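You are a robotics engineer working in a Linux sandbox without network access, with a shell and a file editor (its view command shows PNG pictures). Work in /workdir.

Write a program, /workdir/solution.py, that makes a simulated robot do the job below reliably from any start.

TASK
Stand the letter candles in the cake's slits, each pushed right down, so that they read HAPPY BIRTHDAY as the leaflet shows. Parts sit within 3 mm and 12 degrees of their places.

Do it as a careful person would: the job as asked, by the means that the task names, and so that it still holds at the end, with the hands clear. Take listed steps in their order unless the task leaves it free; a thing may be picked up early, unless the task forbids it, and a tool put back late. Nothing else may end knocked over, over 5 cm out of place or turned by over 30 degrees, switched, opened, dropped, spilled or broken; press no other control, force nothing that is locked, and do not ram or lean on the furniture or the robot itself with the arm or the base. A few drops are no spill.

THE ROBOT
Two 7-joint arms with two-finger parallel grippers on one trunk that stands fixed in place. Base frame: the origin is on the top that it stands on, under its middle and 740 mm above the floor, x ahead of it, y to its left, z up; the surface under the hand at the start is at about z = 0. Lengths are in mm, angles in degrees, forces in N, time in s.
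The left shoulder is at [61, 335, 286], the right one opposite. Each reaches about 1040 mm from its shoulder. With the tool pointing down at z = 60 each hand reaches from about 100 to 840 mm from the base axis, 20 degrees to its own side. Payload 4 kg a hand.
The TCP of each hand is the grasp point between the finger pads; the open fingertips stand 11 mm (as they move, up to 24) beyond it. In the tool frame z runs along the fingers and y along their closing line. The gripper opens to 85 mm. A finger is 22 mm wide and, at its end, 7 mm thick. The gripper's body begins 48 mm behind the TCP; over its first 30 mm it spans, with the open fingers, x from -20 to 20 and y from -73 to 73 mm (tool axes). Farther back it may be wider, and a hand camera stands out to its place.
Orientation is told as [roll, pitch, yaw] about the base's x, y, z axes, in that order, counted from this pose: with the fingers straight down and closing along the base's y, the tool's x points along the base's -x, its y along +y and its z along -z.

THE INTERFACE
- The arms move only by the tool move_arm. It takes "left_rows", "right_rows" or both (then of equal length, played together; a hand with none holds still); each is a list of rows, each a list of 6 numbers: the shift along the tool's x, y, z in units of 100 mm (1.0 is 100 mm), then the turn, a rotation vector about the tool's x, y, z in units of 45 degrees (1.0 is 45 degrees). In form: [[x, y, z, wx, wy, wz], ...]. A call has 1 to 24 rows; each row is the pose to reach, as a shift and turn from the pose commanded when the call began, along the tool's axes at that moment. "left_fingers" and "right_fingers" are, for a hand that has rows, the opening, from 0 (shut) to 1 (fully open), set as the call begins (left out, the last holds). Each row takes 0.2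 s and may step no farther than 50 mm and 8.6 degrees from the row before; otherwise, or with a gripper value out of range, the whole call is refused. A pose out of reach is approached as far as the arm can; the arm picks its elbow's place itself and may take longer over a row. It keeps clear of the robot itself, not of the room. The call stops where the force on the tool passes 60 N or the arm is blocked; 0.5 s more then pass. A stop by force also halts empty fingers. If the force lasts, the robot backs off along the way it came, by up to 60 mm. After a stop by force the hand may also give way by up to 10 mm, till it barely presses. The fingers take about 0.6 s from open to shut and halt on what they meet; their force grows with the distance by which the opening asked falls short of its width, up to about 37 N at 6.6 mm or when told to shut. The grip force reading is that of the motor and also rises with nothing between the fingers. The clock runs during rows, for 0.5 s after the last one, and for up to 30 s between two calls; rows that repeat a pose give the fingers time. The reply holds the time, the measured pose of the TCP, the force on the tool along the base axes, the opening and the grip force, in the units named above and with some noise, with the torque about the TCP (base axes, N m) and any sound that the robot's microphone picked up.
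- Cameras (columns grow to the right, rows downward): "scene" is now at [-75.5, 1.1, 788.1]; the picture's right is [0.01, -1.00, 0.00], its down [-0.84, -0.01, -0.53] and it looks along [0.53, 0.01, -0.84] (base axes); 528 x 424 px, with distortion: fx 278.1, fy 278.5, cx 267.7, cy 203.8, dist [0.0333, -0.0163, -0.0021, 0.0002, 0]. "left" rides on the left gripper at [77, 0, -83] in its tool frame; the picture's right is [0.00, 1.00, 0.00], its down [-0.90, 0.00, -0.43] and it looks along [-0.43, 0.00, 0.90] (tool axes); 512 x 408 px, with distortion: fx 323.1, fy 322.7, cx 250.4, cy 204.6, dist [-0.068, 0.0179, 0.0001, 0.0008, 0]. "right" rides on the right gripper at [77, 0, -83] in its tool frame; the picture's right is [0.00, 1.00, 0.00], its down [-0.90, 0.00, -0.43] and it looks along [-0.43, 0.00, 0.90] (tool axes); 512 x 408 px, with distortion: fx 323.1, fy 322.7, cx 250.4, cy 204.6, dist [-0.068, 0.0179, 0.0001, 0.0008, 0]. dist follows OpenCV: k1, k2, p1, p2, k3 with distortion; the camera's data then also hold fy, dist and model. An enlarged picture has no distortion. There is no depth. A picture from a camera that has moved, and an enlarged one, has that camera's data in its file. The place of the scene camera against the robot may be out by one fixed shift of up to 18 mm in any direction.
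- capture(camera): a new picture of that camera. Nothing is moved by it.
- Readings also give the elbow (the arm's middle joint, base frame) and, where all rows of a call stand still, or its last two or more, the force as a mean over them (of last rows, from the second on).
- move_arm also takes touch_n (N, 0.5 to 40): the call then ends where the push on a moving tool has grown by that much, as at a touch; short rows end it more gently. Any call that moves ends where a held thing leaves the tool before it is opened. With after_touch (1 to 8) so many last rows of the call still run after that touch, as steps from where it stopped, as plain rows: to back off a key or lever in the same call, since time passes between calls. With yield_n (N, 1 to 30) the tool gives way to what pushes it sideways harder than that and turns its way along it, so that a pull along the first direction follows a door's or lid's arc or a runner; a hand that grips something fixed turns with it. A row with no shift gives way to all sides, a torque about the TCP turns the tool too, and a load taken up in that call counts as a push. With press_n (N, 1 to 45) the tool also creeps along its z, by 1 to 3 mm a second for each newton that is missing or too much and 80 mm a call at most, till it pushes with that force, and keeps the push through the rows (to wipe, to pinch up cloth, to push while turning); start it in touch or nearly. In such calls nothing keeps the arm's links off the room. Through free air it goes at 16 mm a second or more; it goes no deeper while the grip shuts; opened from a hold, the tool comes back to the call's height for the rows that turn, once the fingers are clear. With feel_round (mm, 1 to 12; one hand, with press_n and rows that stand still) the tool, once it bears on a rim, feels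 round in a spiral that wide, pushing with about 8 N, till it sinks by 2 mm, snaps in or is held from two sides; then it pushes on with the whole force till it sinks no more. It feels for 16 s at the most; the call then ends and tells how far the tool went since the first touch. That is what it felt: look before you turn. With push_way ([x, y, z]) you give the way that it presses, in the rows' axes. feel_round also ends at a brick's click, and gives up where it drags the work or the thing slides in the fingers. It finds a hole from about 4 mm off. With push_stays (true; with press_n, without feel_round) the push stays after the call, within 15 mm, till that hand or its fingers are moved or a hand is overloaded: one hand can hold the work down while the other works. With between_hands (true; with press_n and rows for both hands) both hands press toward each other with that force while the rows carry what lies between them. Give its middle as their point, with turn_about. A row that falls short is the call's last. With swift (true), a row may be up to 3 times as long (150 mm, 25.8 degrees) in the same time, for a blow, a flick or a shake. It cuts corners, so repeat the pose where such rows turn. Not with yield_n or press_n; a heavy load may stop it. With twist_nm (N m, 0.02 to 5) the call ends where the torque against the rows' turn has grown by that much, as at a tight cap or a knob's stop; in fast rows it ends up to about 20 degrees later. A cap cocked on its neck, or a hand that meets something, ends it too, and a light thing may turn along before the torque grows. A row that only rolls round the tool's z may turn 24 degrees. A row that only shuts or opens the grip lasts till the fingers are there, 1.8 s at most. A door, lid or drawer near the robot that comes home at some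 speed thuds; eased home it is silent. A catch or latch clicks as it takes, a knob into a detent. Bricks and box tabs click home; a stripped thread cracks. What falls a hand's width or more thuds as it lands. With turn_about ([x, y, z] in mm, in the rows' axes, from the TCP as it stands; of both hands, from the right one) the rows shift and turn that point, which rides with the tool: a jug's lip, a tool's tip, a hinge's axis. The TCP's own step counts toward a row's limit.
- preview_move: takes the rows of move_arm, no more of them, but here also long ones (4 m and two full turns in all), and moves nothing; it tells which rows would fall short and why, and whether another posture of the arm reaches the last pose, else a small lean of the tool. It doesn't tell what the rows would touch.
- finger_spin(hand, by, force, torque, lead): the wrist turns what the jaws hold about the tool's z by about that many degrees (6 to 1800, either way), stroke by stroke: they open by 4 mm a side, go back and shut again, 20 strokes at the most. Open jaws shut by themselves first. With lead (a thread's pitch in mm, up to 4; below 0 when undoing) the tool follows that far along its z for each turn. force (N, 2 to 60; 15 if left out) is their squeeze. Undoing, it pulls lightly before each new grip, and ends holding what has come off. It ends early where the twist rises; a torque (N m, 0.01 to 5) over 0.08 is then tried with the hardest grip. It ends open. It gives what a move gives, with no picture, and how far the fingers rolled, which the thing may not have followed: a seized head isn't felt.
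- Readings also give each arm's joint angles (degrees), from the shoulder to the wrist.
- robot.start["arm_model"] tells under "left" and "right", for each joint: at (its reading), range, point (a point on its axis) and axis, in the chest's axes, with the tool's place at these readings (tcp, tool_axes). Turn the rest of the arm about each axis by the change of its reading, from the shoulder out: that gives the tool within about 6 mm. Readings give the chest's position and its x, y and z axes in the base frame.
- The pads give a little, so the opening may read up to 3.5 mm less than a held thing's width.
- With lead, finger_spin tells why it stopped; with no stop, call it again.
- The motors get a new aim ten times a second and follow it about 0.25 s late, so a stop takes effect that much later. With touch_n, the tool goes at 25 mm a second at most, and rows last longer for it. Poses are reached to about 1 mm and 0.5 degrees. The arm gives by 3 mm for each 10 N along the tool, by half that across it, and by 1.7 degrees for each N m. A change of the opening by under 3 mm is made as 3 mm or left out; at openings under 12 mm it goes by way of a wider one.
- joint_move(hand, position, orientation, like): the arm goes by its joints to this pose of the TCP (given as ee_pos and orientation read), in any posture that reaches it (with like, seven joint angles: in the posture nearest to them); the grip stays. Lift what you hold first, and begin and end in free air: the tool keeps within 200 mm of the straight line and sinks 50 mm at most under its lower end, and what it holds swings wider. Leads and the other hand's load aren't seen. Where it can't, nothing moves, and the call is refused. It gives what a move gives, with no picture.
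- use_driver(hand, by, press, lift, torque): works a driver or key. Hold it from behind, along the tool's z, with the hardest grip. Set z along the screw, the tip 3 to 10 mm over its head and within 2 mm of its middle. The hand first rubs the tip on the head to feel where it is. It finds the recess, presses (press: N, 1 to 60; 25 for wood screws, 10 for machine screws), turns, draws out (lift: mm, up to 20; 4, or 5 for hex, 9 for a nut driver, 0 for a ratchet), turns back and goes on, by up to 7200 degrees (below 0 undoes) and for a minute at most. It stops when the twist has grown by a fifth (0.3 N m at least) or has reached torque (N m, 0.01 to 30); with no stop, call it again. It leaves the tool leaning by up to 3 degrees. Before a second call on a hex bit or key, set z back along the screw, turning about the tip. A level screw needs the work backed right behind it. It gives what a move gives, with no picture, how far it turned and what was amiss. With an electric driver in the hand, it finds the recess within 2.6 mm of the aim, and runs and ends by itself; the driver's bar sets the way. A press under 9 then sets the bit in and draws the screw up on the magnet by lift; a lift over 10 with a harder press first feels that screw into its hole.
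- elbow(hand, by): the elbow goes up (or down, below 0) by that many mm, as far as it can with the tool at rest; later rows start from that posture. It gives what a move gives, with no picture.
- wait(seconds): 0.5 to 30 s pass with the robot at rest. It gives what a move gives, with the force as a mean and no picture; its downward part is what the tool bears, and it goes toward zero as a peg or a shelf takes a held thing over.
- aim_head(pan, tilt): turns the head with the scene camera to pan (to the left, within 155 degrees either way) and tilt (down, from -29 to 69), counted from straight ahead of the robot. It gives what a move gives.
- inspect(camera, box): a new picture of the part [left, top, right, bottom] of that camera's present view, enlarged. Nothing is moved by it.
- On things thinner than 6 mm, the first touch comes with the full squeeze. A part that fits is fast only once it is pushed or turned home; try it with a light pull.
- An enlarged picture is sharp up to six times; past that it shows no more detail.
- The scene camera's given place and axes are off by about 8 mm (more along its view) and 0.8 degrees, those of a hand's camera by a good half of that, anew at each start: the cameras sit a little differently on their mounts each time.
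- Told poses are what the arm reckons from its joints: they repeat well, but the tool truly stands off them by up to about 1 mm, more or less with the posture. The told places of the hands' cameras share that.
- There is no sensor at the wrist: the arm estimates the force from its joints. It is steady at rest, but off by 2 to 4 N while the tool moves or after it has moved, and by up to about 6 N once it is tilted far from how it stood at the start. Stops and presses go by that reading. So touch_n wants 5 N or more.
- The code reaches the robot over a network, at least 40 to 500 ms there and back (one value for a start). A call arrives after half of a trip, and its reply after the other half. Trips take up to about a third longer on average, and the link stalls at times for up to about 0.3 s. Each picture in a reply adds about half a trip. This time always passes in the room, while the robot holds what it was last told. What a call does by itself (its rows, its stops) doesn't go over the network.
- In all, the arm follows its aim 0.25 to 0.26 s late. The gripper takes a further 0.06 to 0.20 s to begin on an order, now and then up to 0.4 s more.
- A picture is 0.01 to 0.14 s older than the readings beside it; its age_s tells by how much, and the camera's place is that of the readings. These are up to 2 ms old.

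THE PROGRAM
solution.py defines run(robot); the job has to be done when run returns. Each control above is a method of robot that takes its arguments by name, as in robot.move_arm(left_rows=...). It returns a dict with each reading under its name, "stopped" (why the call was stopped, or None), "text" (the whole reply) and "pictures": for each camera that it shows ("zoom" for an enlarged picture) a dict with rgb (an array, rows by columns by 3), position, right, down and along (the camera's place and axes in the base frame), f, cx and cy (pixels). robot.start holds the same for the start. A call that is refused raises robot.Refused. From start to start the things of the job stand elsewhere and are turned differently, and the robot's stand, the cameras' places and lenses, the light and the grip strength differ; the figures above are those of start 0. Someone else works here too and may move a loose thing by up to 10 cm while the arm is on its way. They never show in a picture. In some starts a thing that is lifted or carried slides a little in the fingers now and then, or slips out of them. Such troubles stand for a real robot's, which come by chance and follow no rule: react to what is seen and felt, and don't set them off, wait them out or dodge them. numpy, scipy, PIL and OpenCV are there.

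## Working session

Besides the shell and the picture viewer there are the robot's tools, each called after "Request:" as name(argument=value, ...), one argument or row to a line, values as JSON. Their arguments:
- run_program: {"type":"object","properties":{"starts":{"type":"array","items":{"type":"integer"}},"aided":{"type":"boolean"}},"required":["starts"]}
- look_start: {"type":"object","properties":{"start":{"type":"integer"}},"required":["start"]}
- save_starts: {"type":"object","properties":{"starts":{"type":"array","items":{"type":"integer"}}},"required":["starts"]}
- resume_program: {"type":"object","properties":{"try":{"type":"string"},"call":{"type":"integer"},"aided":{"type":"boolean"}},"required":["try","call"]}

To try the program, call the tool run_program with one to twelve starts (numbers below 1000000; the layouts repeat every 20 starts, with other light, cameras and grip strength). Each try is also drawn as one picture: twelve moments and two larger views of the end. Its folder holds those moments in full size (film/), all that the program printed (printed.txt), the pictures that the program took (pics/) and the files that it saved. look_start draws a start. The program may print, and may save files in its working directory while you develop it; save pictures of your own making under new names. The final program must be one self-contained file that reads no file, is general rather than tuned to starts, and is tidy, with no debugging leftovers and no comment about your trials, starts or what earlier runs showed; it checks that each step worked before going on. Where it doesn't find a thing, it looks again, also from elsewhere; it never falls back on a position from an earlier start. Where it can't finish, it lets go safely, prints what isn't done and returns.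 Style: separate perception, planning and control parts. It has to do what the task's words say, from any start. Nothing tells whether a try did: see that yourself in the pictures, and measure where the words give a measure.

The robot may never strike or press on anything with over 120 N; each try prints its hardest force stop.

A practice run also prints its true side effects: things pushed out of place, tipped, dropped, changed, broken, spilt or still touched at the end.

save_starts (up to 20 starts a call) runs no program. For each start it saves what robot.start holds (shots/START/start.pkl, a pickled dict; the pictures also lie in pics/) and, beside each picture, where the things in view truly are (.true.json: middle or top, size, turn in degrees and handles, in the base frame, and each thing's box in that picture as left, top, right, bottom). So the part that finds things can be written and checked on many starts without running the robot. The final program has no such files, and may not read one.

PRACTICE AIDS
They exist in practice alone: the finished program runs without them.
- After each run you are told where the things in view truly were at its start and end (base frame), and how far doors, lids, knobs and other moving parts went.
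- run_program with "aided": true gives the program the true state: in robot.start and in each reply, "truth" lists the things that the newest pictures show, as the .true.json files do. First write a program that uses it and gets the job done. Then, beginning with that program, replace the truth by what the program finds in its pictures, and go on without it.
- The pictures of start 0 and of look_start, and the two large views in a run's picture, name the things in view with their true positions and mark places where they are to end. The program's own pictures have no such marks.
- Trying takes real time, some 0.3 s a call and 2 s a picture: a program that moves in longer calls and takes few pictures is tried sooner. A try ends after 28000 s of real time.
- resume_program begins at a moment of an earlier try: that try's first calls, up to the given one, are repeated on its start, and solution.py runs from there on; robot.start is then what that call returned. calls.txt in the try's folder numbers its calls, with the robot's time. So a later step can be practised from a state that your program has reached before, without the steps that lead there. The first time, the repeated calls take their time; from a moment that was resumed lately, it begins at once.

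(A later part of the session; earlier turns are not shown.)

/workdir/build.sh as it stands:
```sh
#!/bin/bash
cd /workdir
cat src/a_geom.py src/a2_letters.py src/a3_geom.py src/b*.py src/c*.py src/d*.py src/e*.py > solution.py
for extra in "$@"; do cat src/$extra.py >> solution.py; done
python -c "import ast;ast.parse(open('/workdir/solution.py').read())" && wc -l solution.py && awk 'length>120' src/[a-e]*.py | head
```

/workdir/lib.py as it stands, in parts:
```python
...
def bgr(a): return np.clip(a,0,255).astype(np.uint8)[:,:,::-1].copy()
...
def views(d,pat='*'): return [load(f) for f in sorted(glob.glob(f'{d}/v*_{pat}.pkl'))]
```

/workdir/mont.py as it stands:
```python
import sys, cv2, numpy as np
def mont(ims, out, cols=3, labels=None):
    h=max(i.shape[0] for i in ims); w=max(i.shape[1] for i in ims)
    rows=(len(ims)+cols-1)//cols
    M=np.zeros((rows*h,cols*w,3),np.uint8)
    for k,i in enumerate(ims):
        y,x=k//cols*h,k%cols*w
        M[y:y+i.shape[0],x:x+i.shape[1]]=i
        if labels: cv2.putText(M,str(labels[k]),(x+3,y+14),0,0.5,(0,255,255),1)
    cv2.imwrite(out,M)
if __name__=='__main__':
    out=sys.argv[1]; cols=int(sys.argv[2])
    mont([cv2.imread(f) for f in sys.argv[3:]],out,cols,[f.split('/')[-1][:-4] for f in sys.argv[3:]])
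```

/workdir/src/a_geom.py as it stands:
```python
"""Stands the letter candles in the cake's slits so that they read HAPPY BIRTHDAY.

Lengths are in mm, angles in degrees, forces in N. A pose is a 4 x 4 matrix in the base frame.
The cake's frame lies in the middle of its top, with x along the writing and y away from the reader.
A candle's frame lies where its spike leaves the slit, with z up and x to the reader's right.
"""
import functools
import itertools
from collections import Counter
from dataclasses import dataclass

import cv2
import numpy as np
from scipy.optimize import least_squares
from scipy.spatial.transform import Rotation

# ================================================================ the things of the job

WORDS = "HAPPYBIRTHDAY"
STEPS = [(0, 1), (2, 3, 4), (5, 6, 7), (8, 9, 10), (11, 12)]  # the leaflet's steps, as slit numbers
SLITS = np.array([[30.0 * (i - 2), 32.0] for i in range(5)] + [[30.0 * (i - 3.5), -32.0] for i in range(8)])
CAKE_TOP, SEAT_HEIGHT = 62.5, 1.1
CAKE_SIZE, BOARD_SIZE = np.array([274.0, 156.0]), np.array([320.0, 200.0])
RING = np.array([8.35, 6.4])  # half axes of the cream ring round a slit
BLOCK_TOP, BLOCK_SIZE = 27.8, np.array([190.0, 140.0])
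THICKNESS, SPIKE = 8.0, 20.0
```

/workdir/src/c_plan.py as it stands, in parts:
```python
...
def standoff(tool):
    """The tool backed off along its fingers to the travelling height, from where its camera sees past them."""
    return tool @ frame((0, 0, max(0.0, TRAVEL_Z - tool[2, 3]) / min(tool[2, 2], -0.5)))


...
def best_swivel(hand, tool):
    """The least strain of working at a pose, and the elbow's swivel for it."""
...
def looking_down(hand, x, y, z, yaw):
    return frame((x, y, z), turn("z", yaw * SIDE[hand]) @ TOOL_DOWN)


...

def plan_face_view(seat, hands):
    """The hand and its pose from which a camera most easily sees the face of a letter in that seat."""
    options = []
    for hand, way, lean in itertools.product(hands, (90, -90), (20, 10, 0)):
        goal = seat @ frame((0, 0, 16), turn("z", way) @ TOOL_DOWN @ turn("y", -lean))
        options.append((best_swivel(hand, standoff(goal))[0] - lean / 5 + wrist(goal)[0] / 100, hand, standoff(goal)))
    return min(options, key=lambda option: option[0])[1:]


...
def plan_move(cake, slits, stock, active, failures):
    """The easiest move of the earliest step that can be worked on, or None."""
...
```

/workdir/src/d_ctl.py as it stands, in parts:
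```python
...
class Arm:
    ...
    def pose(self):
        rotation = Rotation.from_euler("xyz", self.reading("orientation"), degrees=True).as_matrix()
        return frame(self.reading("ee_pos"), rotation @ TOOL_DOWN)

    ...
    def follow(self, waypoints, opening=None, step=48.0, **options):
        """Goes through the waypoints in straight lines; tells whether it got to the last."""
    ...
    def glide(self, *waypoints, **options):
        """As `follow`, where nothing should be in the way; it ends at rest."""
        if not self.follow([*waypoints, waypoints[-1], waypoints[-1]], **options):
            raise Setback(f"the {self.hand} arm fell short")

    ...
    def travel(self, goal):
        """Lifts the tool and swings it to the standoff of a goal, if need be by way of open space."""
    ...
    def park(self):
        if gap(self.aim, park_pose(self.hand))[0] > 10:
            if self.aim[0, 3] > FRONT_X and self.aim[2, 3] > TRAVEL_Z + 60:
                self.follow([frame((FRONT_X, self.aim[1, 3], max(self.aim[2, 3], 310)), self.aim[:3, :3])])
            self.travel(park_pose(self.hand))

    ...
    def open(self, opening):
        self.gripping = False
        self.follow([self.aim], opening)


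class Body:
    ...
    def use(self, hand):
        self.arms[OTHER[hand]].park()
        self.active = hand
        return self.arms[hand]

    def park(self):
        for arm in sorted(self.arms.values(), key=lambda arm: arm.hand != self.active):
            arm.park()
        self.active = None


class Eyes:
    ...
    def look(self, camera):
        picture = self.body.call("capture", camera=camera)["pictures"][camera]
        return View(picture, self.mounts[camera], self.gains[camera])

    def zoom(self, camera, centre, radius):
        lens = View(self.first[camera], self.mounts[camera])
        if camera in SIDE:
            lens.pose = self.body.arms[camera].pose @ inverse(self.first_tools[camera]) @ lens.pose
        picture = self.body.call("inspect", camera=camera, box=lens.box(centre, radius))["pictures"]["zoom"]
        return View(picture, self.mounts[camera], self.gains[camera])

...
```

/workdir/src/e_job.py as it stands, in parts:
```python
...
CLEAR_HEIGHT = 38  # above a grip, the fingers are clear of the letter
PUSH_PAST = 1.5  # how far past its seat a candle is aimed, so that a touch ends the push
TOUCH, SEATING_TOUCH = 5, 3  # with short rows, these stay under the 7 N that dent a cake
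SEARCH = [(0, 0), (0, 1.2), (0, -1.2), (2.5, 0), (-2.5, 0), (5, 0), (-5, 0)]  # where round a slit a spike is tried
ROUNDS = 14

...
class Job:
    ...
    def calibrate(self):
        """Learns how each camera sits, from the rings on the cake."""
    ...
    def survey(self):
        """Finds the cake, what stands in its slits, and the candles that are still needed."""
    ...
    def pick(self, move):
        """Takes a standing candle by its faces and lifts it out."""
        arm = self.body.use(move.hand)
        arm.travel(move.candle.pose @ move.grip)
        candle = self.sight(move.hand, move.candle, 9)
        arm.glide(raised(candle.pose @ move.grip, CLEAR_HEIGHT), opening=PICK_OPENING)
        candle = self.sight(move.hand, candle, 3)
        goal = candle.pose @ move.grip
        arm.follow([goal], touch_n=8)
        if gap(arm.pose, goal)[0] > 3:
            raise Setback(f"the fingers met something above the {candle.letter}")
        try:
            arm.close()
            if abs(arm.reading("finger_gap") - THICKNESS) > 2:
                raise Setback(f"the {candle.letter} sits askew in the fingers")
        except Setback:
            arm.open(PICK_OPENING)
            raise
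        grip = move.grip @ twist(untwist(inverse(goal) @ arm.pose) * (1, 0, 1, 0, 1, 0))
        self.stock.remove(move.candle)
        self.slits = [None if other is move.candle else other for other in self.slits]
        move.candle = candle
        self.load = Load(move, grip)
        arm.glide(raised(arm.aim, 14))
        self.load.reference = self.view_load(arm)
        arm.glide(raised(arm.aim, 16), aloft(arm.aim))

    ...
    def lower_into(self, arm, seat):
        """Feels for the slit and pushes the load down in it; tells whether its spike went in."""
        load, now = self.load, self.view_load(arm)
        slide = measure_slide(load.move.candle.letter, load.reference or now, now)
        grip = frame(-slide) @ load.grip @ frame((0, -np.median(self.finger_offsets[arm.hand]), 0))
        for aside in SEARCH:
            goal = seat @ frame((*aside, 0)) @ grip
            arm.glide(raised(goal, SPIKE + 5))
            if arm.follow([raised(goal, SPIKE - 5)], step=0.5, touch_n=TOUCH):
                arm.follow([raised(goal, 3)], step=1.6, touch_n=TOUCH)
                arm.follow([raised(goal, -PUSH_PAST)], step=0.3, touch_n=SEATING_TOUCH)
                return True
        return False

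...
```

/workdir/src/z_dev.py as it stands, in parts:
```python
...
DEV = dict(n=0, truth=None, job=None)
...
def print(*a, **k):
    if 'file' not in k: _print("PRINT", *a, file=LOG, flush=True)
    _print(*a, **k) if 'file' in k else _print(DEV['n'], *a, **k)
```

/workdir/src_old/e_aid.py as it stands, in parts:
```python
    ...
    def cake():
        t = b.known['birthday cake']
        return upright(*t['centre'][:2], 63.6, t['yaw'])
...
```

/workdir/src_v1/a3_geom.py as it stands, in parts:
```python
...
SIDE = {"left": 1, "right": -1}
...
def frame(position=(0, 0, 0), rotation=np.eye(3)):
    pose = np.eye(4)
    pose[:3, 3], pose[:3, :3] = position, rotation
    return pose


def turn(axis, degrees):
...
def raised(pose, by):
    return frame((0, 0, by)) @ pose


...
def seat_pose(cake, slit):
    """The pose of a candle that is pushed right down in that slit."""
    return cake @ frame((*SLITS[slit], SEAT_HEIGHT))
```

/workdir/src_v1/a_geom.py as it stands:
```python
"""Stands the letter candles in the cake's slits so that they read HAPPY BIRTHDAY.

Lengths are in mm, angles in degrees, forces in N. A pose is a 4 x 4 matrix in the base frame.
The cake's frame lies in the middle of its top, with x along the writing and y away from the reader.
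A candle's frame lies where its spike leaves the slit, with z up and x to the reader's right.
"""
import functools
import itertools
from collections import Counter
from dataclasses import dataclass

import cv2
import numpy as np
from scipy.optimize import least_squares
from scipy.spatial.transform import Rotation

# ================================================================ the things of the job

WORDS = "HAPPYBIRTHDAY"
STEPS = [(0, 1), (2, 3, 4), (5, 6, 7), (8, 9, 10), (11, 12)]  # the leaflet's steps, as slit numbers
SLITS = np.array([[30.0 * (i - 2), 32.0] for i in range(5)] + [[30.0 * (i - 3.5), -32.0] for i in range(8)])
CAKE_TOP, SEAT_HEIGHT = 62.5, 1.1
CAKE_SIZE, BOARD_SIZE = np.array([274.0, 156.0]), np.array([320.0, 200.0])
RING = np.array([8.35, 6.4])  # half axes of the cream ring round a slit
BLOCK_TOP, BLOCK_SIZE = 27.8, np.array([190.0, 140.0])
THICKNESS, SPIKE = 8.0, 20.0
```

```bash
cd /workdir && python - <<'E'
def sub(f,a,b):
    s=open(f).read(); assert s.count(a)==1,(f,a,s.count(a)); open(f,'w').write(s.replace(a,b))
sub('src/e_job.py','''arm.follow([raised(goal, 3)], step=1.6, touch_n=TOUCH)''','''arm.follow([raised(goal, 2.5)], step=1.3, touch_n=RUB)''')
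sub('src/e_job.py','''PUSH_PAST = 1.5  #''','''PUSH_PAST = 0.9  #''')
sub('src/e_job.py','''so that a touch ends the push''','''so that its foot comes to bear''')
sub('src/e_job.py','''that dent a cake
''','''that dent a cake
RUB = 9  # a spike may rub this hard on its way down a slit
''')
sub('src/e_job.py','arm.follow([goal], touch_n=8)','arm.follow([goal], touch_n=RUB)')
E
cat > src/z_drop.py <<'E'


def run(robot):
    job = Job(robot); job.calibrate(); job.survey()
    rng = np.random.default_rng(int(abs(job.cake[0, 3]) * 100))
    for k in range(9):
        slits = list(job.slits)
        move = plan_move(job.cake, [c if c else (None if i == [0, 1, 2, 4, 5, 6, 7, 8, 10][k] else 1) for i, c in enumerate(slits)], job.stock, job.body.active, job.failures)
        job.pick(move)
        arm = job.body.arms[move.hand]
        a, b = move.candle.pose[:3, 3], seat_pose(job.cake, move.slit)[:3, 3]
        t = rng.uniform(0.15, 1.0)
        p = a + (b - a) * t + np.r_[rng.uniform(-40, 40, 2), 0]
        arm.glide(frame((*p[:2], arm.aim[2, 3]), arm.aim[:3, :3]))
        arm.open(26); job.load = None
    job.body.park()
    job.eyes.look("scene")
    truth = [t for t in DEV['truth'] if 'letter' in t['name']]
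    for t in truth: print({k: v for k, v in t.items() if k != 'box'})
    pickle.dump((job.cake, job.stock and [(c.letter, c.pose) for c in job.stock]), open('state.pkl', 'wb'))
    lying = [t for t in truth if all(np.linalg.norm(np.array(t['centre'][:2]) - c.pose[:2, 3]) > 4 for c in job.stock)]
    def far(t): return job.eyes.zoom("scene", np.array(t['centre'], float), 60)
    def mid(t, h): return job.eyes.zoom(h, np.array(t['centre'], float), 50)
    def near(t, h): return job.eyes.zoom(h, np.array(t['centre'], float), 40)
    for t in lying: far(t)
    for t in sorted(lying, key=lambda t: t['centre'][1]):
        x, y, z = t['centre']
        if not (120 < x < 520 and abs(y) < 560 and z > -10): continue
        goal = {h: looking_down(h, x, y, z + 20, rng.uniform(20, 160)) for h in SIDE}
        h = min(SIDE, key=lambda h: best_swivel(h, goal[h])[0] + 3 * (h != job.body.active))
        arm = job.body.use(h)
        try:
            arm.travel(goal[h]); mid(t, h)
            arm.glide(frame((x, y, max(z + 60, 125)), goal[h][:3, :3]), opening=36); near(t, h)
        except Setback as s: print(s)
    job.body.park()
E
./build.sh z_dev z_drop
```

```text
1255 solution.py
```

Request:
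run_program(
  starts=[0,1,2],
  aided=true,
)

```text
start 0: the program ran to its end; ended at 312 s after 212 calls; force stops 0; side effects: none; picture: runs/015_start0/film.png
truly, at the start (base frame, mm): birthday cake middle [407.0, -11.0, 34.0], turned -85.0 degrees; red letter candle middle [387.0, 341.0, 34.0], turned -92.0 degrees; yellow letter candle middle [386.0, 297.0, 34.0], turned -92.0 degrees; pink letter candle middle [384.0, 253.0, 34.0], turned -92.0 degrees; green letter candle middle [383.0, 209.0, 34.0], turned -92.0 degrees; red letter candle middle [307.0, 343.0, 34.0], turned -92.0 degrees; blue letter candle middle [306.0, 299.0, 34.0], turned -92.0 degrees; orange letter candle middle [304.0, 256.0, 34.0], turned -92.0 degrees; yellow letter candle middle [393.0, -268.0, 34.0], turned -102.0 degrees; white letter candle middle [384.0, -312.0, 34.0], turned -102.0 degrees; purple letter candle middle [375.0, -355.0, 34.0], turned -102.0 degrees; orange letter candle middle [366.0, -398.0, 34.0], turned -102.0 degrees; teal letter candle middle [315.0, -252.0, 34.0], turned -102.0 degrees; green letter candle middle [306.0, -295.0, 34.0], turned -102.0 degrees; candle leaflet middle [637.0, 207.0, 133.0], turned -90.0 degrees; beech candle block middle [345.0, 276.0, 14.0], turned -92.0 degrees
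truly, at the end (base frame, mm): birthday cake middle [407.0, -11.0, 34.0], turned -85.0 degrees; red letter candle middle [436.0, 278.0, 16.0], turned -87.0 degrees; yellow letter candle middle [414.0, 173.0, 24.0], turned 98.0 degrees; pink letter candle middle [367.0, 152.0, 41.0], turned 102.0 degrees; green letter candle middle [544.0, -66.0, 23.0], turned -63.0 degrees; red letter candle middle [306.0, 344.0, 34.0], turned -92.0 degrees; blue letter candle middle [366.0, 153.0, 21.0], turned -74.0 degrees; orange letter candle middle [468.0, -11.0, 70.0], turned 149.0 degrees; yellow letter candle middle [391.0, -268.0, 34.0], turned -102.0 degrees; white letter candle middle [429.0, -48.0, 68.0], turned -17.0 degrees; purple letter candle middle [354.0, -142.0, 72.0], turned -95.0 degrees; orange letter candle middle [365.0, -397.0, 34.0], turned -102.0 degrees; teal letter candle middle [391.0, -32.0, 68.0], turned -102.0 degrees; green letter candle middle [304.0, -295.0, 34.0], turned -102.0 degrees; red tea towel middle [367.0, 496.0, 23.0], its own corners [[250.0, 566.0, 35.0], [275.0, 414.0, 53.0], [469.0, 424.0, 39.0], [486.0, 561.0, 16.0]], 21% lying open; teal t-shirt middle [429.0, -655.0, 35.0], its own corners (two of the hem, then the upper outer ends) [[510.0, -659.0, 2.0], [434.0, -678.0, 1.0], [413.0, -556.0, 1.0], [490.0, -728.0, 3.0]], the middle of its top edge [337.0, -602.0, 2.0], 17% lying open
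160 {'name': 'red letter candle', 'centre': [436.0, 278.0, 16.0], 'size': [21.0, 8.0, 52.0], 'yaw': -87.0, 'tilt': 120, 'foot_top_z': [0.0, 33.0]}
160 {'name': 'yellow letter candle', 'centre': [414.0, 173.0, 24.0], 'size': [21.0, 8.0, 52.0], 'yaw': 98.0, 'tilt': 144, 'foot_top_z': [-4.0, 51.0]}
160 {'name': 'pink letter candle', 'centre': [367.0, 152.0, 41.0], 'size': [22.0, 8.0, 52.0], 'yaw': 102.0, 'tilt': 136, 'foot_top_z': [14.0, 68.0]}
160 {'name': 'green letter candle', 'centre': [544.0, -66.0, 23.0], 'size': [23.0, 8.0, 52.0], 'yaw': -63.0, 'tilt': 143, 'foot_top_z': [0.0, 46.0]}
160 {'name': 'red letter candle', 'centre': [306.0, 344.0, 34.0], 'size': [21.0, 8.0, 52.0], 'yaw': -92.0, 'tilt': 0, 'foot_top_z': [8.0, 60.0]}
160 {'name': 'blue letter candle', 'centre': [366.0, 153.0, 21.0], 'size': [21.0, 8.0, 52.0], 'yaw': -74.0, 'tilt': 63, 'foot_top_z': [-1.0, 43.0]}
160 {'name': 'orange letter candle', 'centre': [468.0, -11.0, 70.0], 'size': [22.0, 8.0, 52.0], 'yaw': 149.0, 'tilt': 94, 'foot_top_z': [62.0, 79.0]}
160 {'name': 'yellow letter candle', 'centre': [391.0, -268.0, 34.0], 'size': [21.0, 8.0, 52.0], 'yaw': -102.0, 'tilt': 0, 'foot_top_z': [8.0, 60.0]}
160 {'name': 'white letter candle', 'centre': [429.0, -48.0, 68.0], 'size': [21.0, 8.0, 52.0], 'yaw': -17.0, 'tilt': 90, 'foot_top_z': [64.0, 72.0]}
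160 {'name': 'purple letter candle', 'centre': [354.0, -142.0, 72.0], 'size': [15.0, 8.0, 52.0], 'yaw': -95.0, 'tilt': 90, 'foot_top_z': [68.0, 76.0]}
160 {'name': 'orange letter candle', 'centre': [365.0, -397.0, 34.0], 'size': [22.0, 8.0, 52.0], 'yaw': -102.0, 'tilt': 0, 'foot_top_z': [8.0, 60.0]}
160 {'name': 'teal letter candle', 'centre': [391.0, -32.0, 68.0], 'size': [21.0, 8.0, 52.0], 'yaw': -102.0, 'tilt': 90, 'foot_top_z': [64.0, 72.0]}
160 {'name': 'green letter candle', 'centre': [304.0, -295.0, 34.0], 'size': [23.0, 8.0, 52.0], 'yaw': -102.0, 'tilt': 0, 'foot_top_z': [8.0, 60.0]}

start 1: the program ran to its end; ended at 311 s after 214 calls; force stops 0; side effects: none; picture: runs/015_start1/film.png
truly, at the start (base frame, mm): birthday cake middle [314.0, 20.0, 34.0], turned -179.0 degrees; red letter candle middle [385.0, 373.0, 34.0], turned -101.0 degrees; yellow letter candle middle [376.0, 329.0, 34.0], turned -101.0 degrees; pink letter candle middle [368.0, 286.0, 34.0], turned -101.0 degrees; green letter candle middle [360.0, 243.0, 34.0], turned -101.0 degrees; red letter candle middle [306.0, 387.0, 34.0], turned -101.0 degrees; blue letter candle middle [298.0, 344.0, 34.0], turned -101.0 degrees; orange letter candle middle [290.0, 301.0, 34.0], turned -101.0 degrees; yellow letter candle middle [363.0, -219.0, 34.0], turned -90.0 degrees; white letter candle middle [363.0, -264.0, 34.0], turned -90.0 degrees; purple letter candle middle [363.0, -308.0, 34.0], turned -90.0 degrees; orange letter candle middle [363.0, -352.0, 34.0], turned -90.0 degrees; teal letter candle middle [283.0, -219.0, 34.0], turned -90.0 degrees; green letter candle middle [283.0, -263.0, 34.0], turned -90.0 degrees; icing leaflet middle [637.0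, -203.0, 133.0], turned -90.0 degrees; candle leaflet middle [631.0, 257.0, 133.0], turned -89.0 degrees
truly, at the end (base frame, mm): birthday cake middle [314.0, 20.0, 34.0], turned -179.0 degrees; red letter candle middle [345.0, 176.0, 11.0], turned 113.0 degrees; yellow letter candle middle [375.0, 329.0, 34.0], turned -101.0 degrees; pink letter candle middle [402.0, 144.0, 7.0], turned 156.0 degrees; green letter candle middle [366.0, 183.0, 4.0], turned -179.0 degrees; red letter candle middle [304.0, 387.0, 34.0], turned -101.0 degrees; blue letter candle middle [391.0, 185.0, 11.0], turned 69.0 degrees; orange letter candle middle [288.0, 301.0, 34.0], turned -101.0 degrees; yellow letter candle middle [325.0, -85.0, 15.0], turned 92.0 degrees; white letter candle middle [265.0, 56.0, 75.0], turned 19.0 degrees; purple letter candle middle [445.0, -228.0, 4.0], turned -91.0 degrees; orange letter candle middle [318.0, -207.0, 32.0], turned -92.0 degrees; teal letter candle middle [314.0, -19.0, 68.0], turned -90.0 degrees; green letter candle middle [282.0, -263.0, 34.0], turned -90.0 degrees; red tea towel middle [367.0, 546.0, 23.0], its own corners [[250.0, 616.0, 35.0], [275.0, 464.0, 53.0], [469.0, 474.0, 39.0], [486.0, 611.0, 16.0]], 21% lying open; blue washing tub middle [368.0, 542.0, 33.0], turned -90.0 degrees
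157 {'name': 'red letter candle', 'centre': [345.0, 176.0, 11.0], 'size': [21.0, 8.0, 52.0], 'yaw': 113.0, 'tilt': 90, 'foot_top_z': [0.0, 21.0]}
157 {'name': 'yellow letter candle', 'centre': [375.0, 329.0, 34.0], 'size': [21.0, 8.0, 52.0], 'yaw': -101.0, 'tilt': 0, 'foot_top_z': [8.0, 60.0]}
157 {'name': 'pink letter candle', 'centre': [402.0, 144.0, 7.0], 'size': [22.0, 8.0, 52.0], 'yaw': 156.0, 'tilt': 96, 'foot_top_z': [0.0, 13.0]}
157 {'name': 'green letter candle', 'centre': [366.0, 183.0, 4.0], 'size': [23.0, 8.0, 52.0], 'yaw': -179.0, 'tilt': 90, 'foot_top_z': [0.0, 8.0]}
157 {'name': 'red letter candle', 'centre': [304.0, 387.0, 34.0], 'size': [21.0, 8.0, 52.0], 'yaw': -101.0, 'tilt': 0, 'foot_top_z': [8.0, 60.0]}
157 {'name': 'blue letter candle', 'centre': [391.0, 185.0, 11.0], 'size': [21.0, 8.0, 52.0], 'yaw': 69.0, 'tilt': 90, 'foot_top_z': [0.0, 21.0]}
157 {'name': 'orange letter candle', 'centre': [288.0, 301.0, 34.0], 'size': [22.0, 8.0, 52.0], 'yaw': -101.0, 'tilt': 0, 'foot_top_z': [8.0, 60.0]}
157 {'name': 'yellow letter candle', 'centre': [325.0, -85.0, 15.0], 'size': [21.0, 8.0, 52.0], 'yaw': 92.0, 'tilt': 109, 'foot_top_z': [-3.0, 34.0]}
157 {'name': 'white letter candle', 'centre': [265.0, 56.0, 75.0], 'size': [21.0, 8.0, 52.0], 'yaw': 19.0, 'tilt': 90, 'foot_top_z': [64.0, 85.0]}
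157 {'name': 'purple letter candle', 'centre': [445.0, -228.0, 4.0], 'size': [15.0, 8.0, 52.0], 'yaw': -91.0, 'tilt': 90, 'foot_top_z': [0.0, 8.0]}
157 {'name': 'orange letter candle', 'centre': [318.0, -207.0, 32.0], 'size': [22.0, 8.0, 52.0], 'yaw': -92.0, 'tilt': 90, 'foot_top_z': [28.0, 36.0]}
157 {'name': 'teal letter candle', 'centre': [314.0, -19.0, 68.0], 'size': [21.0, 8.0, 52.0], 'yaw': -90.0, 'tilt': 90, 'foot_top_z': [64.0, 72.0]}
157 {'name': 'green letter candle', 'centre': [282.0, -263.0, 34.0], 'size': [23.0, 8.0, 52.0], 'yaw': -90.0, 'tilt': 0, 'foot_top_z': [8.0, 60.0]}

start 2: the program ran to its end; ended at 321 s after 215 calls; force stops 0; side effects: none; picture: runs/015_start2/film.png
truly, at the start (base frame, mm): birthday cake middle [354.0, -64.0, 34.0], turned -99.0 degrees; red letter candle middle [376.0, 292.0, 34.0], turned -94.0 degrees; yellow letter candle middle [373.0, 248.0, 34.0], turned -94.0 degrees; pink letter candle middle [369.0, 203.0, 34.0], turned -94.0 degrees; green letter candle middle [366.0, 160.0, 34.0], turned -94.0 degrees; red letter candle middle [296.0, 298.0, 34.0], turned -94.0 degrees; blue letter candle middle [293.0, 254.0, 34.0], turned -94.0 degrees; orange letter candle middle [290.0, 210.0, 34.0], turned -94.0 degrees; yellow letter candle middle [381.0, -333.0, 34.0], turned -92.0 degrees; white letter candle middle [379.0, -378.0, 34.0], turned -92.0 degrees; purple letter candle middle [378.0, -421.0, 34.0], turned -92.0 degrees; orange letter candle middle [376.0, -465.0, 34.0], turned -92.0 degrees; teal letter candle middle [301.0, -330.0, 34.0], turned -92.0 degrees; green letter candle middle [299.0, -374.0, 34.0], turned -92.0 degrees; icing leaflet middle [637.0, -303.0,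 133.0], turned -90.0 degrees; candle leaflet middle [622.0, 165.0, 133.0], turned -91.0 degrees
truly, at the end (base frame, mm): birthday cake middle [354.0, -64.0, 34.0], turned -99.0 degrees; red letter candle middle [404.0, 103.0, 8.0], turned -11.0 degrees; yellow letter candle middle [343.0, 115.0, 22.0], turned -94.0 degrees; pink letter candle middle [352.0, 217.0, 39.0], turned 83.0 degrees; green letter candle middle [362.0, -85.0, 68.0], turned -94.0 degrees; red letter candle middle [294.0, 298.0, 34.0], turned -94.0 degrees; blue letter candle middle [327.0, 179.0, 39.0], turned 87.0 degrees; orange letter candle middle [358.0, 67.0, 72.0], turned -94.0 degrees; yellow letter candle middle [381.0, -333.0, 34.0], turned -92.0 degrees; white letter candle middle [398.0, -359.0, 32.0], turned -38.0 degrees; purple letter candle middle [346.0, -280.0, 18.0], turned 87.0 degrees; orange letter candle middle [375.0, -465.0, 34.0], turned -92.0 degrees; teal letter candle middle [233.0, -39.0, 7.0], turned -98.0 degrees; green letter candle middle [299.0, -374.0, 34.0], turned -92.0 degrees; teal t-shirt middle [429.0, -705.0, 35.0], its own corners (two of the hem, then the upper outer ends) [[510.0, -709.0, 2.0], [434.0, -728.0, 1.0], [413.0, -606.0, 1.0], [490.0, -778.0, 3.0]], the middle of its top edge [337.0, -652.0, 2.0], 17% lying open; red tea towel middle [367.0, 446.0, 23.0], its own corners [[250.0, 516.0, 35.0], [275.0, 364.0, 53.0], [469.0, 374.0, 39.0], [486.0, 511.0, 16.0]], 21% lying open
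158 {'name': 'red letter candle', 'centre': [404.0, 103.0, 8.0], 'size': [21.0, 8.0, 52.0], 'yaw': -11.0, 'tilt': 98, 'foot_top_z': [0.0, 15.0]}
158 {'name': 'yellow letter candle', 'centre': [343.0, 115.0, 22.0], 'size': [21.0, 8.0, 52.0], 'yaw': -94.0, 'tilt': 35, 'foot_top_z': [-6.0, 49.0]}
158 {'name': 'pink letter candle', 'centre': [352.0, 217.0, 39.0], 'size': [22.0, 8.0, 52.0], 'yaw': 83.0, 'tilt': 90, 'foot_top_z': [28.0, 50.0]}
158 {'name': 'green letter candle', 'centre': [362.0, -85.0, 68.0], 'size': [23.0, 8.0, 52.0], 'yaw': -94.0, 'tilt': 90, 'foot_top_z': [64.0, 72.0]}
158 {'name': 'red letter candle', 'centre': [294.0, 298.0, 34.0], 'size': [21.0, 8.0, 52.0], 'yaw': -94.0, 'tilt': 0, 'foot_top_z': [8.0, 60.0]}
158 {'name': 'blue letter candle', 'centre': [327.0, 179.0, 39.0], 'size': [21.0, 8.0, 52.0], 'yaw': 87.0, 'tilt': 90, 'foot_top_z': [28.0, 49.0]}
158 {'name': 'orange letter candle', 'centre': [358.0, 67.0, 72.0], 'size': [22.0, 8.0, 52.0], 'yaw': -94.0, 'tilt': 90, 'foot_top_z': [68.0, 76.0]}
158 {'name': 'yellow letter candle', 'centre': [381.0, -333.0, 34.0], 'size': [21.0, 8.0, 52.0], 'yaw': -92.0, 'tilt': 0, 'foot_top_z': [8.0, 60.0]}
158 {'name': 'white letter candle', 'centre': [398.0, -359.0, 32.0], 'size': [21.0, 8.0, 52.0], 'yaw': -38.0, 'tilt': 90, 'foot_top_z': [28.0, 36.0]}
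158 {'name': 'purple letter candle', 'centre': [346.0, -280.0, 18.0], 'size': [15.0, 8.0, 52.0], 'yaw': 87.0, 'tilt': 116, 'foot_top_z': [0.0, 36.0]}
158 {'name': 'orange letter candle', 'centre': [375.0, -465.0, 34.0], 'size': [22.0, 8.0, 52.0], 'yaw': -92.0, 'tilt': 0, 'foot_top_z': [8.0, 60.0]}
158 {'name': 'teal letter candle', 'centre': [233.0, -39.0, 7.0], 'size': [21.0, 8.0, 52.0], 'yaw': -98.0, 'tilt': 76, 'foot_top_z': [-3.0, 17.0]}
158 {'name': 'green letter candle', 'centre': [299.0, -374.0, 34.0], 'size': [23.0, 8.0, 52.0], 'yaw': -92.0, 'tilt': 0, 'foot_top_z': [8.0, 60.0]}
```

```bash
cd /workdir && cat > t33.py <<'E'
from lib import *
ims=[]
for d in sorted(glob.glob('runs/015_*')):
    ims+=[cv2.resize(bgr(v.rgb),(220,220)) for v in views(d,'mid')]
mont(ims,'my/m.png',6); print(len(ims))
E
python t33.py
```

```text
26
```

View /workdir/my/m.png

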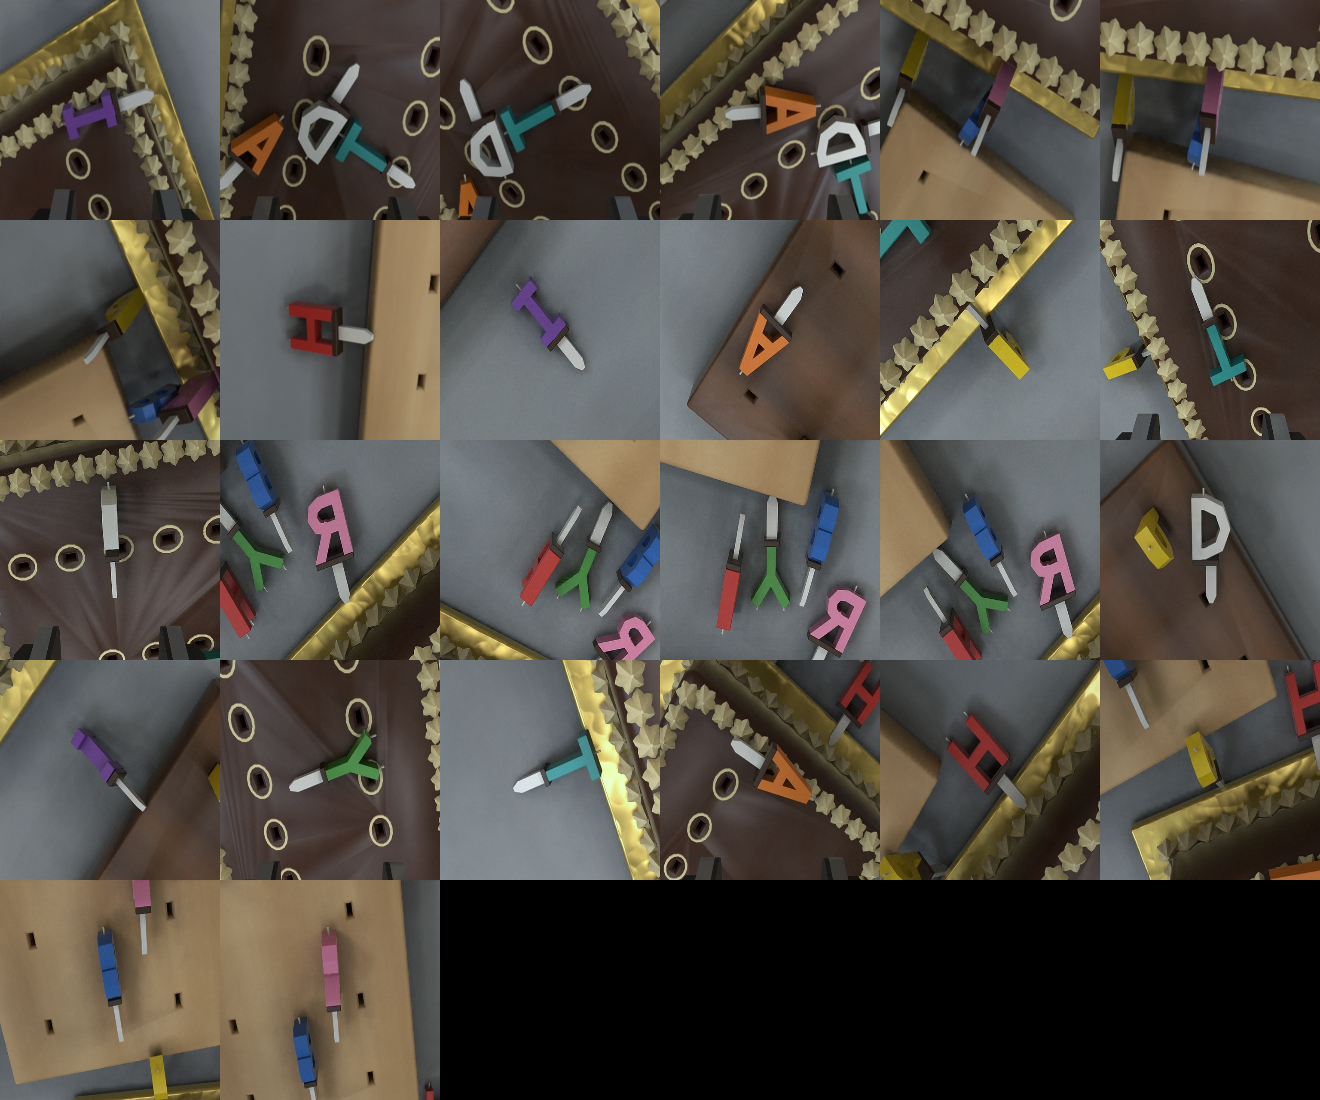

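```bash
cd /workdir && python - <<'E'
def sub(f,a,b):
    s=open(f).read(); assert s.count(a)==1,(f,a,s.count(a)); open(f,'w').write(s.replace(a,b))
sub('src/c_plan.py','''def plan_face_view(seat, hands):''','''def plan_views_round(place):
    """The hand and its poses from which a camera most easily sees a place from three sides."""
    options = []
    for hand, first, lean in itertools.product(SIDE, (-40, 0, 40), (10, 0)):
        poses = [standoff(looking_down(hand, *place, first + more) @ frame(rotation=turn("y", -lean)))
                 for more in (0, 100, 200)]
        cost = sum(best_swivel(hand, pose)[0] for pose in poses) - lean / 3 - SIDE[hand] * place[1] / 200
        options.append((cost, hand, poses))
    return min(options, key=lambda option: option[0])[1:]


def plan_face_view(seat, hands):''')
s=open('src/z_drop.py').read()
s=s[:s.index("    def far(t)")]+'''    def far(t): return job.eyes.zoom("scene", np.array(t['centre'], float), 60)
    def side(place, h): return job.eyes.zoom(h, place, 60)
    for t in sorted(lying, key=lambda t: t['centre'][1]):
        place = np.array(t['centre'], float) + rng.uniform(-10, 10, 3)
        x, y, z = place
        if not (120 < x < 500 and abs(y) < 560 and z > -20): continue
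        h, poses = plan_views_round(place)
        arm = job.body.use(h)
        try:
            for pose in poses:
                arm.travel(pose); arm.glide(pose); side(place, h)
        except Setback as s: print(s)
    job.body.park()
'''
s=s.replace("    for t in truth: print({k: v for k, v in t.items() if k != 'box'})\n","")
s=s.replace("pickle.dump((job.cake, job.stock and [(c.letter, c.pose) for c in job.stock]), open('state.pkl', 'wb'))","pickle.dump(dict(cake=job.cake, stock=[(c.letter, c.pose) for c in job.stock], mounts=job.eyes.mounts, gains=job.eyes.gains, first=job.eyes.first, first_tools=job.eyes.first_tools, n=DEV['n'], fingers=job.finger_offsets), open('state.pkl', 'wb'))")
s=s.replace("rng.uniform(-40, 40, 2)","rng.uniform(-60, 60, 2)")
open('src/z_drop.py','w').write(s)
E
./build.sh z_dev z_drop
```

```text
1263 solution.py
```

Request:
run_program(
  starts=[4,6,9,13],
  aided=true,
)

```text
start 4: the program ran to its end; ended at 479 s after 236 calls; force stops 0; side effects: none; picture: runs/016_start4/film.png
truly, at the start (base frame, mm): birthday cake middle [413.0, -2.0, 34.0], turned -90.0 degrees; red letter candle middle [388.0, 343.0, 34.0], turned -90.0 degrees; yellow letter candle middle [388.0, 299.0, 34.0], turned -90.0 degrees; pink letter candle middle [388.0, 255.0, 34.0], turned -90.0 degrees; green letter candle middle [388.0, 211.0, 34.0], turned -90.0 degrees; red letter candle middle [308.0, 343.0, 34.0], turned -90.0 degrees; blue letter candle middle [308.0, 299.0, 34.0], turned -90.0 degrees; orange letter candle middle [308.0, 255.0, 34.0], turned -90.0 degrees; yellow letter candle middle [397.0, -290.0, 34.0], turned -110.0 degrees; white letter candle middle [382.0, -332.0, 34.0], turned -110.0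 degrees; purple letter candle middle [367.0, -373.0, 34.0], turned -110.0 degrees; orange letter candle middle [352.0, -415.0, 34.0], turned -110.0 degrees; teal letter candle middle [322.0, -263.0, 34.0], turned -110.0 degrees; green letter candle middle [307.0, -305.0, 34.0], turned -110.0 degrees; icing leaflet middle [637.0, -253.0, 133.0], turned -90.0 degrees; candle leaflet middle [634.0, 190.0, 133.0], turned -90.0 degrees
truly, at the end (base frame, mm): birthday cake middle [413.0, -2.0, 34.0], turned -90.0 degrees; red letter candle middle [432.0, 295.0, 11.0], turned 120.0 degrees; yellow letter candle middle [365.0, 221.0, 32.0], turned -51.0 degrees; pink letter candle middle [252.0, 113.0, 4.0], turned 148.0 degrees; green letter candle middle [557.0, -36.0, 4.0], turned -90.0 degrees; red letter candle middle [306.0, 343.0, 34.0], turned -90.0 degrees; blue letter candle middle [370.0, 161.0, 16.0], turned -89.0 degrees; orange letter candle middle [416.0, 172.0, 4.0], turned 76.0 degrees; yellow letter candle middle [395.0, -290.0, 34.0], turned -110.0 degrees; white letter candle middle [415.0, -177.0, 7.0], turned -32.0 degrees; purple letter candle middle [458.0, -305.0, 4.0], turned -110.0 degrees; orange letter candle middle [351.0, -414.0, 34.0], turned -110.0 degrees; teal letter candle middle [280.0, -85.0, 4.0], turned -84.0 degrees; green letter candle middle [305.0, -304.0, 34.0], turned -110.0 degrees; red tea towel middle [367.0, 496.0, 23.0], its own corners [[250.0, 566.0, 35.0], [275.0, 414.0, 53.0], [469.0, 424.0, 39.0], [486.0, 561.0, 16.0]], 21% lying open; teal t-shirt middle [429.0, -655.0, 35.0], its own corners (two of the hem, then the upper outer ends) [[510.0, -659.0, 2.0], [434.0, -678.0, 1.0], [413.0, -556.0, 1.0], [490.0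, -728.0, 3.0]], the middle of its top edge [337.0, -602.0, 2.0], 17% lying open

start 6: the program ran to its end; ended at 554 s after 253 calls; force stops 0; side effects: none; picture: runs/016_start6/film.png
truly, at the start (base frame, mm): birthday cake middle [373.0, 21.0, 34.0], turned -93.0 degrees; red letter candle middle [383.0, 380.0, 34.0], turned -100.0 degrees; yellow letter candle middle [375.0, 337.0, 34.0], turned -100.0 degrees; pink letter candle middle [368.0, 293.0, 34.0], turned -100.0 degrees; green letter candle middle [360.0, 250.0, 34.0], turned -100.0 degrees; red letter candle middle [304.0, 394.0, 34.0], turned -100.0 degrees; blue letter candle middle [296.0, 350.0, 34.0], turned -100.0 degrees; orange letter candle middle [289.0, 307.0, 34.0], turned -100.0 degrees; yellow letter candle middle [376.0, -239.0, 34.0], turned -82.0 degrees; white letter candle middle [382.0, -283.0, 34.0], turned -82.0 degrees; purple letter candle middle [388.0, -326.0, 34.0], turned -82.0 degrees; orange letter candle middle [394.0, -370.0, 34.0], turned -82.0 degrees; teal letter candle middle [297.0, -250.0, 34.0], turned -82.0 degrees; green letter candle middle [303.0, -294.0, 34.0], turned -82.0 degrees; icing leaflet middle [637.0, -203.0, 133.0], turned -90.0 degrees; candle leaflet middle [607.0, 256.0, 133.0], turned -90.0 degrees
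truly, at the end (base frame, mm): birthday cake middle [373.0, 21.0, 34.0], turned -93.0 degrees; red letter candle middle [392.0, 146.0, 71.0], turned -99.0 degrees; yellow letter candle middle [374.0, 336.0, 34.0], turned -100.0 degrees; pink letter candle middle [339.0, 297.0, 39.0], turned 81.0 degrees; green letter candle middle [403.0, 114.0, 71.0], turned -95.0 degrees; red letter candle middle [303.0, 393.0, 34.0], turned -100.0 degrees; blue letter candle middle [320.0, 261.0, 39.0], turned 83.0 degrees; orange letter candle middle [288.0, 306.0, 34.0], turned -100.0 degrees; yellow letter candle middle [395.0, 38.0, 74.0], turned 99.0 degrees; white letter candle middle [368.0, -164.0, 8.0], turned -82.0 degrees; purple letter candle middle [405.0, -176.0, 4.0], turned -35.0 degrees; orange letter candle middle [426.0, 91.0, 68.0], turned 166.0 degrees; teal letter candle middle [352.0, -1.0, 68.0], turned -83.0 degrees; green letter candle middle [301.0, -294.0, 34.0], turned -82.0 degrees; red tea towel middle [367.0, 546.0, 23.0], its own corners [[250.0, 616.0, 35.0], [275.0, 464.0, 53.0], [469.0, 474.0, 39.0], [486.0, 611.0, 16.0]], 21% lying open; blue washing tub middle [368.0, 542.0, 33.0], turned -90.0 degrees

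start 9: the program crashed; ended at 137 s after 89 calls; force stops 0; side effects: lc candle9 is still touched; picture: runs/016_start9/film.png
truly, at the start (base frame, mm): birthday cake middle [366.0, -72.0, 34.0], turned -89.0 degrees; red letter candle middle [325.0, 286.0, 34.0], turned -97.0 degrees; yellow letter candle middle [320.0, 242.0, 34.0], turned -97.0 degrees; pink letter candle middle [314.0, 198.0, 34.0], turned -97.0 degrees; green letter candle middle [308.0, 155.0, 34.0], turned -97.0 degrees; red letter candle middle [246.0, 296.0, 34.0], turned -97.0 degrees; blue letter candle middle [240.0, 252.0, 34.0], turned -97.0 degrees; orange letter candle middle [235.0, 209.0, 34.0], turned -97.0 degrees; yellow letter candle middle [352.0, -311.0, 34.0], turned -105.0 degrees; white letter candle middle [341.0, -354.0, 34.0], turned -105.0 degrees; purple letter candle middle [329.0, -396.0, 34.0], turned -105.0 degrees; orange letter candle middle [318.0, -438.0, 34.0], turned -105.0 degrees; teal letter candle middle [275.0, -290.0, 34.0], turned -105.0 degrees; green letter candle middle [264.0, -333.0, 34.0], turned -105.0 degrees; icing leaflet middle [587.0, -303.0, 133.0], turned -90.0 degrees; candle leaflet middle [587.0, 157.0, 133.0], turned -90.0 degrees
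truly, at the end (base frame, mm): birthday cake middle [366.0, -72.0, 34.0], turned -89.0 degrees; red letter candle middle [321.0, 153.0, 39.0], turned 173.0 degrees; yellow letter candle middle [361.0, 211.0, 10.0], turned 82.0 degrees; pink letter candle middle [314.0, 198.0, 34.0], turned -97.0 degrees; green letter candle middle [308.0, 155.0, 34.0], turned -97.0 degrees; red letter candle middle [245.0, 296.0, 34.0], turned -97.0 degrees; blue letter candle middle [240.0, 252.0, 34.0], turned -97.0 degrees; orange letter candle middle [407.0, 27.0, 74.0], turned 88.0 degrees; yellow letter candle middle [352.0, -311.0, 34.0], turned -105.0 degrees; white letter candle middle [341.0, -354.0, 34.0], turned -105.0 degrees; purple letter candle middle [329.0, -396.0, 34.0], turned -105.0 degrees; orange letter candle middle [318.0, -438.0, 34.0], turned -105.0 degrees; teal letter candle middle [275.0, -290.0, 34.0], turned -105.0 degrees; green letter candle middle [264.0, -333.0, 34.0], turned -105.0 degrees; beech candle block middle [277.0, 225.0, 14.0], turned -97.0 degrees; teal t-shirt middle [379.0, -705.0, 35.0], its own corners (two of the hem, then the upper outer ends) [[460.0, -709.0, 2.0], [384.0, -728.0, 1.0], [363.0, -606.0, 1.0], [440.0, -778.0, 3.0]], the middle of its top edge [287.0, -652.0, 2.0], 17% lying open
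Traceback (most recent call last):
  File "solution.py", line 1239, in run
    job.pick(move)
    ~~~~~~~~^^^^^^
  File "solution.py", line 1054, in pick
    raise Setback(f"the fingers met something above the {candle.letter}")
<run_path>.Setback: the fingers met something above the Y

start 13: the program ran to its end; ended at 561 s after 257 calls; force stops 0; side effects: none; picture: runs/016_start13/film.png
truly, at the start (base frame, mm): birthday cake middle [296.0, 13.0, 34.0], turned -91.0 degrees; red letter candle middle [281.0, 393.0, 34.0], turned -84.0 degrees; yellow letter candle middle [286.0, 350.0, 34.0], turned -84.0 degrees; pink letter candle middle [291.0, 305.0, 34.0], turned -84.0 degrees; green letter candle middle [296.0, 262.0, 34.0], turned -84.0 degrees; red letter candle middle [202.0, 384.0, 34.0], turned -84.0 degrees; blue letter candle middle [207.0, 341.0, 34.0], turned -84.0 degrees; orange letter candle middle [211.0, 297.0, 34.0], turned -84.0 degrees; yellow letter candle middle [256.0, -219.0, 34.0], turned -86.0 degrees; white letter candle middle [259.0, -263.0, 34.0], turned -86.0 degrees; purple letter candle middle [262.0, -307.0, 34.0], turned -86.0 degrees; orange letter candle middle [266.0, -351.0, 34.0], turned -86.0 degrees; teal letter candle middle [176.0, -225.0, 34.0], turned -86.0 degrees; green letter candle middle [179.0, -269.0, 34.0], turned -86.0 degrees; icing leaflet middle [537.0, -203.0, 133.0], turned -90.0 degrees; candle leaflet middle [529.0, 248.0, 133.0], turned -89.0 degrees
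truly, at the end (base frame, mm): birthday cake middle [296.0, 13.0, 34.0], turned -91.0 degrees; red letter candle middle [320.0, 214.0, 4.0], turned -83.0 degrees; yellow letter candle middle [285.0, 349.0, 34.0], turned -84.0 degrees; pink letter candle middle [272.0, 185.0, 11.0], turned 104.0 degrees; green letter candle middle [287.0, 69.0, 68.0], turned -83.0 degrees; red letter candle middle [201.0, 384.0, 34.0], turned -84.0 degrees; blue letter candle middle [242.0, 198.0, 4.0], turned -27.0 degrees; orange letter candle middle [210.0, 297.0, 34.0], turned -84.0 degrees; yellow letter candle middle [326.0, -72.0, 74.0], turned -1.0 degrees; white letter candle middle [249.0, -145.0, 25.0], turned -94.0 degrees; purple letter candle middle [280.0, -46.0, 68.0], turned -85.0 degrees; orange letter candle middle [312.0, -12.0, 74.0], turned 94.0 degrees; teal letter candle middle [341.0, 50.0, 69.0], turned -85.0 degrees; green letter candle middle [175.0, -269.0, 34.0], turned -85.0 degrees; teal t-shirt middle [329.0, -605.0, 35.0], its own corners (two of the hem, then the upper outer ends) [[410.0, -610.0, 2.0], [334.0, -628.0, 1.0], [313.0, -507.0, 1.0], [390.0, -678.0, 3.0]], the middle of its top edge [237.0, -553.0, 2.0], 17% lying open; red tea towel middle [267.0, 546.0, 23.0], its own corners [[150.0, 616.0, 35.0], [175.0, 464.0, 53.0], [369.0, 474.0, 39.0], [386.0, 611.0, 16.0]], 21% lying open
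167 REFUSED joint_move it found no way there; nothing moved {'hand': 'left', 'position': [173.42374995516292, -264.4007890514005, 179.99999999999972], 'orientation': [0.0, 0.0, 59.99999999999999], 'like': [79.19667637414851, 46.125210491634576, 0.0, 60.15740471141756, 0.0, 73.71738479694787, 40.8033236258515]}
169 REFUSED joint_move it found no way there; nothing moved {'hand': 'left', 'position': [173.42374995516292, -264.4007890514005, 179.99999999999972], 'orientation': [0.0, 0.0, 59.99999999999999], 'like': [79.19667637414851, 46.125210491634576, 0.0, 60.15740471141756, 0.0, 73.71738479694787, 40.8033236258515]}
169 the left arm finds no way
```

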